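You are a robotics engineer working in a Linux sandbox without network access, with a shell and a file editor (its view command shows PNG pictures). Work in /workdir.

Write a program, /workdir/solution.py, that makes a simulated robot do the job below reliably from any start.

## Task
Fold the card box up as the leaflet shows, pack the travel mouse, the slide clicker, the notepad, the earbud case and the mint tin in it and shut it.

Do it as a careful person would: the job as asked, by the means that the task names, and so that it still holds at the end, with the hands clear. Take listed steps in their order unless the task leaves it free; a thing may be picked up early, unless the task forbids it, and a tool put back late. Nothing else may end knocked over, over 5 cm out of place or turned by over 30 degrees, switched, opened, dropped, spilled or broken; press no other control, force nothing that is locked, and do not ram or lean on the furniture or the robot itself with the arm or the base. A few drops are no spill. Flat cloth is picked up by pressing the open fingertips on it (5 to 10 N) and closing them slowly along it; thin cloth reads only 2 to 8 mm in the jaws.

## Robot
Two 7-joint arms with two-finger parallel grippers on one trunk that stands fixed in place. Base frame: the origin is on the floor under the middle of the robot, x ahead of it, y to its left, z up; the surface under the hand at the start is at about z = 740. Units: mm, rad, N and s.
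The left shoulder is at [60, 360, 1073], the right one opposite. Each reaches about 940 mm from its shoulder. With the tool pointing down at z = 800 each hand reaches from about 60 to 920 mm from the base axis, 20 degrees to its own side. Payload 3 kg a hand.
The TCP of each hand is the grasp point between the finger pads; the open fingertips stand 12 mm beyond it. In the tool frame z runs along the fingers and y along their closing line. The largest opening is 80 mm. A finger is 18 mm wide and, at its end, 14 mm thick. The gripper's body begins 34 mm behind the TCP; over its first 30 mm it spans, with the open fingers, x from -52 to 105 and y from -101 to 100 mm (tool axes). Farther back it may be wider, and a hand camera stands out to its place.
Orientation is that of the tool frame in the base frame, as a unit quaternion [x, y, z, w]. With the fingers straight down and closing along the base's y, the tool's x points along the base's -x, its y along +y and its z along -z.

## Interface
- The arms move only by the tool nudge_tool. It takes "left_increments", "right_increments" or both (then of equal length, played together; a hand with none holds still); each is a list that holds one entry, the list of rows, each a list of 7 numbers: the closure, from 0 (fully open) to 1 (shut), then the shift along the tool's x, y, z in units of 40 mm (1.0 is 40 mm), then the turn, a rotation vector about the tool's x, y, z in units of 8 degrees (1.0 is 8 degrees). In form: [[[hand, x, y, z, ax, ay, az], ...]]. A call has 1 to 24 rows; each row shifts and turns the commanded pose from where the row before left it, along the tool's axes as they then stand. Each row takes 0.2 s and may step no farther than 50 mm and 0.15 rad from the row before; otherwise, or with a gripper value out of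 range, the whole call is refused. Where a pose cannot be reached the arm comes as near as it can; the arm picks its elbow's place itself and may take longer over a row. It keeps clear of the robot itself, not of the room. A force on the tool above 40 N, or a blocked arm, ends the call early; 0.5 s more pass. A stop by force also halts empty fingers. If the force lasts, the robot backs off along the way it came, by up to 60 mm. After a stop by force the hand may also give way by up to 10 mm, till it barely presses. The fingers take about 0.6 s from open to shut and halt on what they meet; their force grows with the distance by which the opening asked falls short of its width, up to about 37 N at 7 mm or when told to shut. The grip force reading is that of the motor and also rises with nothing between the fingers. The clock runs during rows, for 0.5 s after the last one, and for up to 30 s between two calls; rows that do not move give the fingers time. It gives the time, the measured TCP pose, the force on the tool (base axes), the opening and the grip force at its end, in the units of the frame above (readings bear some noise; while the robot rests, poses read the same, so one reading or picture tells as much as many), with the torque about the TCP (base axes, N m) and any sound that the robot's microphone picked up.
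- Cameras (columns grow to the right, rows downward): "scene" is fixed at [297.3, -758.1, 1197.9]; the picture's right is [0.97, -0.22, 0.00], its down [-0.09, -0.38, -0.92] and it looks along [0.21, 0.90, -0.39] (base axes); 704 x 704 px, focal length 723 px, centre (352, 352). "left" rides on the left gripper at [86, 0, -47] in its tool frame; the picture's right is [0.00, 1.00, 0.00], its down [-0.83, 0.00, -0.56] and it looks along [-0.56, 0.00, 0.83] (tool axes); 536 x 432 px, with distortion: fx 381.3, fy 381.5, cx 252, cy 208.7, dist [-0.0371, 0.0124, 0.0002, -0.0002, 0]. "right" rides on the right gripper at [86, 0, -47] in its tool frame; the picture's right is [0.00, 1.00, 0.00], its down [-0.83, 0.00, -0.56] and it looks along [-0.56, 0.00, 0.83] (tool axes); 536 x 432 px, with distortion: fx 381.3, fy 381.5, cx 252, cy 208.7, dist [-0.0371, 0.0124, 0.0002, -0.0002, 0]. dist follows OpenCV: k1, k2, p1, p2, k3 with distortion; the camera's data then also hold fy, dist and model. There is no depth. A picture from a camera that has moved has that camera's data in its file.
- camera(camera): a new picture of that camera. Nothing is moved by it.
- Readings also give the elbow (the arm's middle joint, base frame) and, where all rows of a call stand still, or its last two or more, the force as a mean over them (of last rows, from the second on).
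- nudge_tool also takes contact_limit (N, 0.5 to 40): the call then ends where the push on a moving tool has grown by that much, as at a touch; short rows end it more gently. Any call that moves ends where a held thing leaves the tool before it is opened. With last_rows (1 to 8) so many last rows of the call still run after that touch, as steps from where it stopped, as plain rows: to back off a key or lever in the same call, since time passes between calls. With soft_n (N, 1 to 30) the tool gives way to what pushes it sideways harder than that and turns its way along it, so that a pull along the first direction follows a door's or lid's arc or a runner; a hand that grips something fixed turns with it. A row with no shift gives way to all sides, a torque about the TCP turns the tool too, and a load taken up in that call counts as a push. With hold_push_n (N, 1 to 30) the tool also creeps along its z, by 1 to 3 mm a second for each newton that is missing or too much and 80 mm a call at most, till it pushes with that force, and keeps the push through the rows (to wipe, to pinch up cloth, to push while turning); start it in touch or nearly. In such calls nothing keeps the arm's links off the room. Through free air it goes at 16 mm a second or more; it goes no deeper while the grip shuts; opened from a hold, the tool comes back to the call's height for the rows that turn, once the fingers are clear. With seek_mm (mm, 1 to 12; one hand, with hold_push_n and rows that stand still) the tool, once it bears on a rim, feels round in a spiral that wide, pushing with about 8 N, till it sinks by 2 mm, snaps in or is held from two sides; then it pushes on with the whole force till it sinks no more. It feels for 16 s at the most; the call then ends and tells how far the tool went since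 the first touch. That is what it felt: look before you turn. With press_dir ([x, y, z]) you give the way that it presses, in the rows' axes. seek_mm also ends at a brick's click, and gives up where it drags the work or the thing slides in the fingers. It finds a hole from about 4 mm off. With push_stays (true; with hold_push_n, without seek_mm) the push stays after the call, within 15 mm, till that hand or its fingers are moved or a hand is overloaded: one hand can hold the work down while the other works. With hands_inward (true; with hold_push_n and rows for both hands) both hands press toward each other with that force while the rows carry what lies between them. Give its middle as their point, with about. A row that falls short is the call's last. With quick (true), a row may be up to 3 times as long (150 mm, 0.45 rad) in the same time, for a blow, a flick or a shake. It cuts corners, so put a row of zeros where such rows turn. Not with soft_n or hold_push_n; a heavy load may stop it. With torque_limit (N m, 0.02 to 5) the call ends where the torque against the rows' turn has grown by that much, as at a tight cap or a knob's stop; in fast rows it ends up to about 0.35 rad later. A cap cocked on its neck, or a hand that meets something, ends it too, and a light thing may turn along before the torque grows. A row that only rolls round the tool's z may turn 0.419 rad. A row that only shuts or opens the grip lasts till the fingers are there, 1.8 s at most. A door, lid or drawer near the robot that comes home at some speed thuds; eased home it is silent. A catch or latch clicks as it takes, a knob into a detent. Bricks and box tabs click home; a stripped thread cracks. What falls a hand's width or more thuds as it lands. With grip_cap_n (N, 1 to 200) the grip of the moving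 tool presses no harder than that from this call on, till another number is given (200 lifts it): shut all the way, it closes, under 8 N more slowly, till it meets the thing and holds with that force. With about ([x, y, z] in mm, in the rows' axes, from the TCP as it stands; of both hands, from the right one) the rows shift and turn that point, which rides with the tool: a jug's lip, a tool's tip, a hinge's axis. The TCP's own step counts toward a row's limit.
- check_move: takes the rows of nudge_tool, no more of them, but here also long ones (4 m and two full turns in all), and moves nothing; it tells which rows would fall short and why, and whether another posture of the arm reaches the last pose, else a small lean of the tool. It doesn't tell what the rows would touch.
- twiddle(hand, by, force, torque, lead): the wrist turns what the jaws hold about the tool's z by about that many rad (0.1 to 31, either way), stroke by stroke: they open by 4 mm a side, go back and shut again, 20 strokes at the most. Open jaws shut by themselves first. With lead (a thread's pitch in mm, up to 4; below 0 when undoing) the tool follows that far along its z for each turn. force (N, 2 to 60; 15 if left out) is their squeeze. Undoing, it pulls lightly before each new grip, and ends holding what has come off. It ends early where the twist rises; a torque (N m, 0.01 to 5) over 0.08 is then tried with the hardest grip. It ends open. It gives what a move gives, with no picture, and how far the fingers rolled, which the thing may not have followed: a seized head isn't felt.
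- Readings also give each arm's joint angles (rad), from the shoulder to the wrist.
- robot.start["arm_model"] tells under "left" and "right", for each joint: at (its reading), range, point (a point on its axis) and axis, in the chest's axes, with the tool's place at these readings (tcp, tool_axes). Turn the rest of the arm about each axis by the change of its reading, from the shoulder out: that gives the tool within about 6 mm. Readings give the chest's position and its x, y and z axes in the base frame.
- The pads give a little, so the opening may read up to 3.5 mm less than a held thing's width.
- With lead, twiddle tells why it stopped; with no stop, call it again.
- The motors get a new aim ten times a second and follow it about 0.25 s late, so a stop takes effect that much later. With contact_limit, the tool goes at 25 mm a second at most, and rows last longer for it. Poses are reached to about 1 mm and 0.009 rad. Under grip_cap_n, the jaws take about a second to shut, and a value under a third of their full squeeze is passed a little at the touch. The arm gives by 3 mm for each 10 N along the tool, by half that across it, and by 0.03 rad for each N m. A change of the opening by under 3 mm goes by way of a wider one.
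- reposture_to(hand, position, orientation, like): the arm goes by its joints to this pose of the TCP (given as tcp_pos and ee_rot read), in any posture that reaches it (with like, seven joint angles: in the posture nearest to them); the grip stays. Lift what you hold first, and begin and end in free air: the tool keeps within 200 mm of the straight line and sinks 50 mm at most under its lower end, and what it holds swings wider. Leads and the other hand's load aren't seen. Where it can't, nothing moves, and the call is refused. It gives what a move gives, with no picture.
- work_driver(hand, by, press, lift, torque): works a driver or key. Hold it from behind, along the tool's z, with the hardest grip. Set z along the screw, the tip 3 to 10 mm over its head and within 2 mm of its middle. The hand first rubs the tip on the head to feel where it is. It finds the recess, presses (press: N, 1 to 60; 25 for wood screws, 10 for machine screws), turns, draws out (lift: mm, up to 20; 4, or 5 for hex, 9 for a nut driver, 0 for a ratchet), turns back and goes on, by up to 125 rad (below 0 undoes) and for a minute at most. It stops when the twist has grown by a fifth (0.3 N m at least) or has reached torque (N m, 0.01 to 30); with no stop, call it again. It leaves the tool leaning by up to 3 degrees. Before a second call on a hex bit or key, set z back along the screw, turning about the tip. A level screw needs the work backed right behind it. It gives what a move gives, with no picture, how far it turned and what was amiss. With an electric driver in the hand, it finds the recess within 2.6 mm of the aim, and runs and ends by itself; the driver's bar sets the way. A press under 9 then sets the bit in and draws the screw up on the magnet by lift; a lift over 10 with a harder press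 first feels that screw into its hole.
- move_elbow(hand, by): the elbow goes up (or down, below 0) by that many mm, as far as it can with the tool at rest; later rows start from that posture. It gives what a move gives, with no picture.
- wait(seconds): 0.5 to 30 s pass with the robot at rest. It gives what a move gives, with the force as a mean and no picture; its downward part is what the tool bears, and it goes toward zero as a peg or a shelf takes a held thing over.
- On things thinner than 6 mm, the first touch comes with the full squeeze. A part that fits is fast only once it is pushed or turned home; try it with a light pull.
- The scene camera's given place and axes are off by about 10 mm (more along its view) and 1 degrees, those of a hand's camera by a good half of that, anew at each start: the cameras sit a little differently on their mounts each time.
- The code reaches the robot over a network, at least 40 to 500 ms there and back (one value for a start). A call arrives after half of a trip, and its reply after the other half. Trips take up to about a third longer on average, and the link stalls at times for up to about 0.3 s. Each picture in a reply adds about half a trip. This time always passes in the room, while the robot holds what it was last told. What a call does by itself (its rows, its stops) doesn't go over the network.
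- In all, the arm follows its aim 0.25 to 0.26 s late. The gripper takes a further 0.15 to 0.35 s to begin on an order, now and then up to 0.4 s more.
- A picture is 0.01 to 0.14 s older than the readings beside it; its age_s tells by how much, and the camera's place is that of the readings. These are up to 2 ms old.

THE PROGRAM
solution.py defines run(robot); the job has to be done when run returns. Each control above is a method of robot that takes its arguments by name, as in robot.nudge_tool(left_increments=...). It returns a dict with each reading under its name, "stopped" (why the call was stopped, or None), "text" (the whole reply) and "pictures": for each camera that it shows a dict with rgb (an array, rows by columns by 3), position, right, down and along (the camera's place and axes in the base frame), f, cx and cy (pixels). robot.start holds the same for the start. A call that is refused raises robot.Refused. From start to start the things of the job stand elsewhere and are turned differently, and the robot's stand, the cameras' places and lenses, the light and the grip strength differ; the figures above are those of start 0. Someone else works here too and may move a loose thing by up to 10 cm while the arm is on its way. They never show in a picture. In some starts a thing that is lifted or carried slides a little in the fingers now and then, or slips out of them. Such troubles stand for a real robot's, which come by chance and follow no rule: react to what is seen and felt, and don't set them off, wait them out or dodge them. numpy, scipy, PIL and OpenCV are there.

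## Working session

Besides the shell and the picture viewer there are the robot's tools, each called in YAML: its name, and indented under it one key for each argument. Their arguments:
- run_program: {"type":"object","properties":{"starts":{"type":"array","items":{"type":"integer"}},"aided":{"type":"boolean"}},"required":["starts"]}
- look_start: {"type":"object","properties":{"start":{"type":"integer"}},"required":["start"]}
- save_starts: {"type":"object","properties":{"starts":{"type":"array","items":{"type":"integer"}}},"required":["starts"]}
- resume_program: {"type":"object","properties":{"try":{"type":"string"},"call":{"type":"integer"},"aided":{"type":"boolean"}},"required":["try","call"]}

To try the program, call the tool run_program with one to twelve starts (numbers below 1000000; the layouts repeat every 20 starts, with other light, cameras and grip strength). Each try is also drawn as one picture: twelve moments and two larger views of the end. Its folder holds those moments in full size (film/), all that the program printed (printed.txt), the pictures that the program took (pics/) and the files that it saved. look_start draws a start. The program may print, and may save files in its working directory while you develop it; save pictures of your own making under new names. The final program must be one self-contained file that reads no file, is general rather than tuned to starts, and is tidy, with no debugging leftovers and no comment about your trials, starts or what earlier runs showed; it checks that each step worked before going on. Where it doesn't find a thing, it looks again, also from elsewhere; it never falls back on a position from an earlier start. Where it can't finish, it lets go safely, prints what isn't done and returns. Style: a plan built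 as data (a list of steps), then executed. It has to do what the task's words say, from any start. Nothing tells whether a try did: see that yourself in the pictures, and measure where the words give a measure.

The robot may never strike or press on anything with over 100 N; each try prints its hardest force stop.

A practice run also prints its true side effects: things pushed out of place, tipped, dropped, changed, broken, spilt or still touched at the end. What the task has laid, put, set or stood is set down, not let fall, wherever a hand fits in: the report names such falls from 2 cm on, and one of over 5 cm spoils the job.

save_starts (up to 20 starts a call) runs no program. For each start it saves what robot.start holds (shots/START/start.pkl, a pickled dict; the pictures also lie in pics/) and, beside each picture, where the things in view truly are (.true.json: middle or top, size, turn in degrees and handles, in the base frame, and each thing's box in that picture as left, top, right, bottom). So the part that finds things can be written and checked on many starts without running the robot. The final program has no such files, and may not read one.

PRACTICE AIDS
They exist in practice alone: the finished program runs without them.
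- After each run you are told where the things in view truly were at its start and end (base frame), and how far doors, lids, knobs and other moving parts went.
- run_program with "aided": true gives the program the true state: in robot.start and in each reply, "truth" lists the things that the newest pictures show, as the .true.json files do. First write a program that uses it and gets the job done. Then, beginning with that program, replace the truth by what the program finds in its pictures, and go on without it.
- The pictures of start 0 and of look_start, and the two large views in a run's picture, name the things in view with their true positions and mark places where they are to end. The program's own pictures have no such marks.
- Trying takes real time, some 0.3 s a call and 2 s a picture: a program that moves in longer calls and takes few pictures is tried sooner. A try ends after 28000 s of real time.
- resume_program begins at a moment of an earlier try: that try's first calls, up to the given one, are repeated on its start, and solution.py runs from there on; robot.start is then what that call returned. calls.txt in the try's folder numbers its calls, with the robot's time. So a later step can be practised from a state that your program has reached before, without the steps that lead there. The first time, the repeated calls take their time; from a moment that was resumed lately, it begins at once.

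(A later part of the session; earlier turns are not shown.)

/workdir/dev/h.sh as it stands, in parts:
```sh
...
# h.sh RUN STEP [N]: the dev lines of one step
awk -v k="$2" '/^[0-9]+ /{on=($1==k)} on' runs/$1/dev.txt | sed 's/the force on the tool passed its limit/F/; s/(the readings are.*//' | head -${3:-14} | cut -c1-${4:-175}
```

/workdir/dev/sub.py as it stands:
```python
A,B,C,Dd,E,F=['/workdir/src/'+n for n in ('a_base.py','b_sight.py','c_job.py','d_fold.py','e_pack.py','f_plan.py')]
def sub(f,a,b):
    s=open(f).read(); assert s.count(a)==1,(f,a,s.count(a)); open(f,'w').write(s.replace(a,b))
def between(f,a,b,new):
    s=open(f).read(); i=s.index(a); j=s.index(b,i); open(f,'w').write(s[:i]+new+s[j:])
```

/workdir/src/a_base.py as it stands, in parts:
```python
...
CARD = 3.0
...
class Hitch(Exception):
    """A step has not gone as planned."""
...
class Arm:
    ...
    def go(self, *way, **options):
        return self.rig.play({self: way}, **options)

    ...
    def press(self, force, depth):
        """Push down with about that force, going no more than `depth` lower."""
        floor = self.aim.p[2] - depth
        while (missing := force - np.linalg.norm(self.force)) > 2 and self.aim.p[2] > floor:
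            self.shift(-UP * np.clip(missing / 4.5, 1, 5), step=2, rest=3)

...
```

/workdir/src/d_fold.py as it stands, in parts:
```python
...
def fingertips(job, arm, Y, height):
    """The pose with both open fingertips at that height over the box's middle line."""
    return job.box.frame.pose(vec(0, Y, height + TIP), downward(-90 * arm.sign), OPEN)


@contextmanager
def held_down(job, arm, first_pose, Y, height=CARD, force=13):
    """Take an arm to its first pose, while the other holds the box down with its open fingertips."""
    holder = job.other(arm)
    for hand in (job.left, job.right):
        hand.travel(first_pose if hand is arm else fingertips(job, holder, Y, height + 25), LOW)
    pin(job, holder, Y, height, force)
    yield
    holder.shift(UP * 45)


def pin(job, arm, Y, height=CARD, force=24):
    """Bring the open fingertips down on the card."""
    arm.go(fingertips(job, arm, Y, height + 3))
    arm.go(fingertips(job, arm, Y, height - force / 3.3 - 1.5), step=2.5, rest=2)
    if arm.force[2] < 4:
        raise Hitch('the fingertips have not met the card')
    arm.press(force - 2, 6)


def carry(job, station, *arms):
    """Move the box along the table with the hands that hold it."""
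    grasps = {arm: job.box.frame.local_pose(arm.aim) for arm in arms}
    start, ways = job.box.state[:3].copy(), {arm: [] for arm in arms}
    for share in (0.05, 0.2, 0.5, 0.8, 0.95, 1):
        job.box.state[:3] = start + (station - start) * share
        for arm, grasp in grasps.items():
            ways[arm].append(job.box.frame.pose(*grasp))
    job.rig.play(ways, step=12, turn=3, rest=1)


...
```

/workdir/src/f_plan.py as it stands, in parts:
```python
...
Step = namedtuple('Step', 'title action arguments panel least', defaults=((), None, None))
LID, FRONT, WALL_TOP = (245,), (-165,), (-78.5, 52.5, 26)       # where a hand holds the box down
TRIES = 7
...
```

```bash
cd /workdir; for s in 36 26 23 28 49; do grep -H 'passed its limit' runs/081_start$s/dev.txt | grep '!' | sed 's/runs.081_//; s/.dev.txt//; s/the force on the tool passed its limit//' | cut -c1-100; done; for s in 33 31 34 36 25 26 29 30 21 42 52 39; do grep -H 'passed its limit' runs/080_start$s/dev.txt | grep '!' | sed 's/runs.08//; s/.dev.txt//; s/the force on the tool passed its limit//' | cut -c1-100; done; awk '/^22 /{f=1} f' runs/081_start49/dev.txt | cut -c1-170;  awk '/^22 /{f=1} f' runs/081_start27/dev.txt | cut -c1-170
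```

```text
start36:   ! 43 carry:943 row 9 (right hand):  at 40
start36:   ! 261 roll_front:1227 row 3 (right hand):  at 46
start26:   ! 54 carry:943 row 6 (left hand):  at 40 
start26:   ! 70 carry:943 row 5 (left hand):  at 40 
start23:   ! 41 carry:943 row 8 (left hand):  at 40 
start23:   ! 57 carry:943 row 5 (left hand):  at 40 
start23:   ! 72 carry:943 row 6 (left hand):  at 40 
start23:   ! 88 carry:943 row 5 (left hand):  at 40 
start28:   ! 39 carry:943 row 9 (right hand):  at 40
start49:   ! 42 carry:943 row 4 (left hand):  at 40 
start49:   ! 56 carry:943 row 5 (left hand):  at 40 
start49:   ! 70 carry:943 row 8 (left hand):  at 40 
start49:   ! 83 carry:943 row 6 (left hand):  at 40 
start49:   ! 99 carry:943 row 4 (left hand):  at 40 
start49:   ! 583 shut_lid:1353 row 3 (left hand):  at 42 
0_start31:   ! 40 carry:936 row 13 (left hand):  at 40
0_start31:   ! 323 roll_front:1231 row 3 (right hand):  at 41
0_start25:   ! 68 carry:936 row 5 (left hand):  at 40 
0_start26:   ! 62 carry:936 row 6 (left hand):  at 40 
0_start29:   ! 42 carry:936 row 3 (left hand):  at 40 
0_start29:   ! 55 carry:936 row 3 (left hand):  at 40 
0_start29:   ! 69 carry:936 row 4 (left hand):  at 40 
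0_start29:   ! 84 carry:936 row 7 (left hand):  at 40 
0_start29:   ! 98 carry:936 row 7 (left hand):  at 40 
0_start29:   ! 111 carry:936 row 5 (left hand):  at 40 
0_start29:   ! 309 roll_front:1231 row 3 (right hand):  at 42
0_start42:   ! 41 carry:936 row 14 (right hand):  at 4
0_start42:   ! 526 draw_clear:1452 row 2 (right hand):  at 40
0_start39:   ! 42 carry:936 row 4 (left hand):  at 40 
0_start39:   ! 55 carry:936 row 6 (left hand):  at 40 
0_start39:   ! 252 roll_front:1220 row 3 (right hand):  at 40
0_start39:   ! 268 roll_front:1220 row 3 (right hand):  at 43
0_start39:   ! 376 set_square:1127 row 4 (right hand):  at 40
22 shut the lid call 557 t=1180 box [465 123  -1]
  see#61  0.96 0.96 0.95 0.50 0.45 0.78 0.76 moved [0 0 0] bw=36 (36) | 
   ! 583 shut_lid:1353 row 3 (left hand): the force on the tool passed its limit at 42 
HITCH 583 [('shut_lid', 1353), ('go', 212), ('play', 169)]
    . 583  s15 crease(-66,89) tip(-97,62) box 3,-1,1,-1,0 wt82 iw97 bw90 l76 lf56 nbe90 fbe90 L(5,48,75 F0,-1,1 g80) R(-1,-164,99 F-1,-0,0 g79)
shut the lid: stopped in row 3 (left hand): the force on the tool passed its limit at 42 N (the readings are from after the stop); the commanded pose is now the measured 
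  see#62 FAILED 0.62 0.53 0.62 0.43 0.48 0.75 0.60 0.04 0.05 0.04 0.03 0.03 0.05 0.05 moved [0 0 0] ERR [-2.9  0.8  0.7] l=-1 (43) | bw50 l43 fbe86
  see#63  0.35 0.94 0.35 0.95 0.89 0.71 0.37 moved [ 3 -4 -1] ERR [ 0.  -2.8  0. ] l=46 (43) | nbe86
22 shut the lid call 593 t=1252 box [468 119  -2]
  see#64  0.95 0.56 0.66 0.48 0.46 0.74 0.64 moved [0 0 0] ERR [ 0.1 -2.8 -0.1] bw=48 (50) | 
  see#65  0.97 0.57 0.65 0.47 0.40 0.96 0.97 moved [0 1 0] ERR [ 0.5  3.1 -0.5] l=89 (91) | bw87 l91 lf88 nbe89 fbe89
23 press the lid and the front home call 629 t=1324 box [468 120  -3]
  see#67  0.96 0.58 0.64 0.59 0.46 0.98 0.96 moved [0 1 0] ERR [ 0.9  2.9 -0.5] l=89 (92) | wt88 iw92 lf86
UNDONE []
end t=1385 real 1203 table 740.2 FW90 wt88 iw92 bw87 l92 lf86 ns89 nfe90 nbe89 nw88 fs89 ffe90 fbe89 fw90
22 shut the lid call 507 t=1168 box [462  67  -2]
  see#58  0.94 0.64 0.94 0.50 0.50 0.76 0.77 moved [0 1 0] bw=33 (37) | 
  see#59  0.51 0.50 0.46 0.93 0.93 0.69 0.51 moved [ 3  8 -1] l=54 (54) | bw52 l54 lf39 nbe88 fbe86
HITCH 542 []
    . 542  s74 crease(69,187) tip(35,210) box -0,-1,1,0,0 
shut the lid: the lid stands at only 54 degrees
  see#60  0.93 0.45 0.51 0.93 0.92 0.66 0.49 moved [0 0 0] l=54 (54) | 
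22 shut the lid call 546 t=1251 box [465  76  -2]
  see#61  0.94 0.45 0.47 0.93 0.93 0.66 0.49 moved [0 0 0] bw=52 (52) | 
  see#62  0.98 0.58 0.65 0.47 0.46 0.98 0.98 moved [ 3  1 -1] ERR [-0.2  4.6 -0.3] l=90 (91) | bw87 l91 lf88 fbe89
23 press the lid and the front home call 581 t=1325 box [469  77  -3]
  see#64  0.97 0.58 0.65 0.48 0.47 0.98 0.97 moved [1 1 0] ERR [-0.5  4.2 -0.3] l=90 (93) | wt88 iw92 l93 lf86
UNDONE []
end t=1387 real 1229 table 740.1 FW90 wt88 iw92 bw87 l93 lf86 ns89 nfe90 nbe89 nw88 fs89 ffe90 fbe89 fw88
```

```bash
cd /workdir; grep -E '^20 (49[0-9]|50[0-9]|51[0-5]) ' runs/081_start37/log.txt | cut -d'|' -f1,3| cut -c1-200; awk '/^20 /{f=1} /^21 /{f=0} f' runs/081_start37/dev.txt | cut -c1-170; grep -h 'drawn clear' -A1 runs/081_start*/dev.txt | grep -v '^--' | cut -c1-130
```

```text
20 491 986 nudge_ view_from:768 | [442,-294,1030] [0.3,-0.1,-0.1,2.2,0.1,1.6,0.1] F[-0,-0,0] g79.5
20 493 988 nudge_ view_from:768 | [547,-151,1051] [0.4,0.3,-0.1,1.7,0.2,1.7,0.3] F[0,0,-0] g79.5
20 495 994 nudge_ draw_clear:1474 | [398,-298,794] [1.9,0.9,-1.2,2.8,1.4,0.6,0.5] F[1,0,-0] g0.0
20 496 998 nudge_ draw_clear:1475 | [398,-296,777] [1.8,0.9,-1.1,2.7,1.5,0.5,0.5] F[-0,1,0] g0.0
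20 497 999 nudge_ clear_hands:1677 | [392,-285,824] [2,0.8,-1.3,2.8,1.3,0.6,0.7] F[0,0,0] g0.0
20 498 1002 nudge_ park:756 | [400,-270,1020] [2.5,0.8,-2.3,2.7,0.7,1.1,-0.3] F[-0,0,-1] g80.0
20 499 1007 repost reposture:268 | [400,-270,1021] [0.3,-0.6,0,2.7,0,0.9,0.3] F[1,-1,-0] g80.0
20 500 1010 nudge_ view_from:768 | [400,-270,1020] [0.3,-0.6,0,2.7,0,0.9,0.3] F[0,-0,0] g80.0
20 501 1012 repost reposture:268 | [400,-270,1020] [0.3,-0.6,0,2.7,0,0.9,0.3] F[1,0,0] g80.0
20 503 1015 nudge_ park:756 | [400,-270,1020] [0.3,-0.6,0,2.7,0,0.9,0.3] F[0,0,-1] g80.0
20 504 1017 repost reposture:268 | [400,-270,1020] [0.3,-0.6,0,2.7,0,0.9,0.3] F[-0,-1,0] g80.0
20 505 1019 nudge_ view_from:768 | [443,-297,1034] [0.2,-0.1,-0.1,2.2,0.1,1.6,0.1] F[-0,0,0] g80.0
20 507 1021 nudge_ view_from:768 | [546,-148,1050] [0.3,0.3,0,1.7,0.2,1.7,0.3] F[-0,1,-1] g80.0
20 509 1027 nudge_ draw_clear:1474 | [398,-298,795] [2,1.1,-1.2,2.7,1.6,0.8,0.5] F[-0,0,1] g0.0
20 510 1030 nudge_ draw_clear:1475 | [399,-299,776] [1.9,1.1,-1.2,2.7,1.6,0.8,0.5] F[0,-1,1] g0.0
20 511 1031 nudge_ draw_clear:1477 | [399,-298,776] [1.9,1.1,-1.2,2.7,1.6,0.8,0.5] F[0,-0,3] g0.0
20 512 1032 nudge_ draw_clear:1477 | [399,-298,776] [1.9,1.1,-1.2,2.7,1.6,0.8,0.5] F[-1,0,6] g0.0
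20 513 1034 nudge_ draw_clear:1478 | [396,-274,776] [2,1.1,-1.2,2.7,1.6,0.8,0.6] F[-0,-2,9] g0.0
20 514 1035 nudge_ draw_clear:1479 | [395,-273,823] [2.1,1.1,-1.3,2.8,1.4,0.8,0.6] F[0,-1,0] g0.0
20 515 1040 nudge_ pick_up:1507 | [398,-272,826] [1.7,0.2,-1.3,2.8,0.6,0.3,-1.1] F[0,0,1] g64.2
20 pack the earbud case call 490 t=982 box [410 108   1]
HITCH 496 [('pack', 1600), ('pick_up', 1504), ('draw_clear', 1808)]
    . 496  box -1,2,1,-1,0  R(-16,-404,36 F-0,1,0 g0)
pack the earbud case: the fingertips have not met the earbud case
  see#52  0.92 moved [-1  1  0] | 
20 pack the earbud case call 502 t=1012 box [409 109   1]
  drawn clear earbud case [-4.3 24.6]
  thing#55 earbud case  1.00 moved [1.7 0.2 0.2] err [ 1.4 -0.2] tilt 0 z 751.0
  see#56  0.96 moved [ 1 -4 -1] | 
  thing#56 earbud case  0.97 moved [-0.3 -1.9 -0.1] err [0.9 0.2] tilt 0 z 754.0 in box [ 53.5 -19.5]
  drawn clear slide clicker [-12.5  21.7]
  thing#42 slide clicker  0.99 moved [ 1.4  1.6 -0.2] err [ 0.2 -0.2] tilt 0 z 749.0
  drawn clear earbud case [ 32.5 -56.3]
  thing#53 earbud case  0.96 moved [-1.4 -0.8 -0.1] err [ 0.7 -0.3] tilt 0 z 751.0
  drawn clear slide clicker [22.5 39. ]
  thing#59 slide clicker  0.94 moved [-0.3  2.6  0.1] err [2.4 2. ] tilt 0 z 749.0
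  drawn clear slide clicker [22.5 39. ]
  thing#42 slide clicker  1.00 moved [-0.8  0.7 -0. ] err [1.  1.6] tilt 0 z 749.0
  drawn clear notepad [19.2 16.1]
  thing#46 notepad  1.00 moved [-0.3 -1.5  0. ] err [1.1 0.5] tilt 0 z 750.0
  drawn clear notepad [ 4.3 24.6]
  thing#47 notepad  1.00 moved [ 0.4 -1.4  0.2] err [-0.2 -0.5] tilt 0 z 750.0
  drawn clear earbud case [-4.3 24.6]
  thing#55 earbud case  1.00 moved [1.7 0.2 0.2] err [ 1.4 -0.2] tilt 0 z 751.0
  drawn clear earbud case [34.5 28.9]
  thing#55 earbud case  1.01 moved [-0.1  1.2  0.4] err [1.1 1.5] tilt 0 z 751.0
```

```bash
cd /workdir; cat > /tmp/e3.py <<'EOF'
exec(open('/workdir/dev/sub.py').read())
between(Dd,"def pin(job, arm, Y, height=CARD, force=24):","def carry(job, station, *arms):",'''def pin(job, arm, Y, height=CARD, force=24):
    """Bring the open fingertips down on the card."""
    arm.go(fingertips(job, arm, Y, height + 3))
    arm.go(fingertips(job, arm, Y, height - 5.5), step=2.5, rest=2)
    arm.press(force, 10)
    if arm.force[2] < 4:
        raise Hitch('the fingertips have not met the card')


''')
sub(Dd,"def held_down(job, arm, first_pose, Y, height=CARD, force=13):","def held_down(job, arm, first_pose, Y, height=CARD, force=11):")
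sub(F,"(-78.5, 52.5, 26)","(-78.5, 52.5, 24)")
EOF
python3 /tmp/e3.py; python3 dev/build.py; grep -n "pin(" src/*.py
```

```text
src/d_fold.py:16:    pin(job, holder, Y, height, force)
src/d_fold.py:21:def pin(job, arm, Y, height=CARD, force=24):
src/d_fold.py:286:    pin(job, left, 262)
src/d_fold.py:305:    pin(job, left, 240)
src/d_fold.py:463:    pin(job, arm, -82, 52.5)
```

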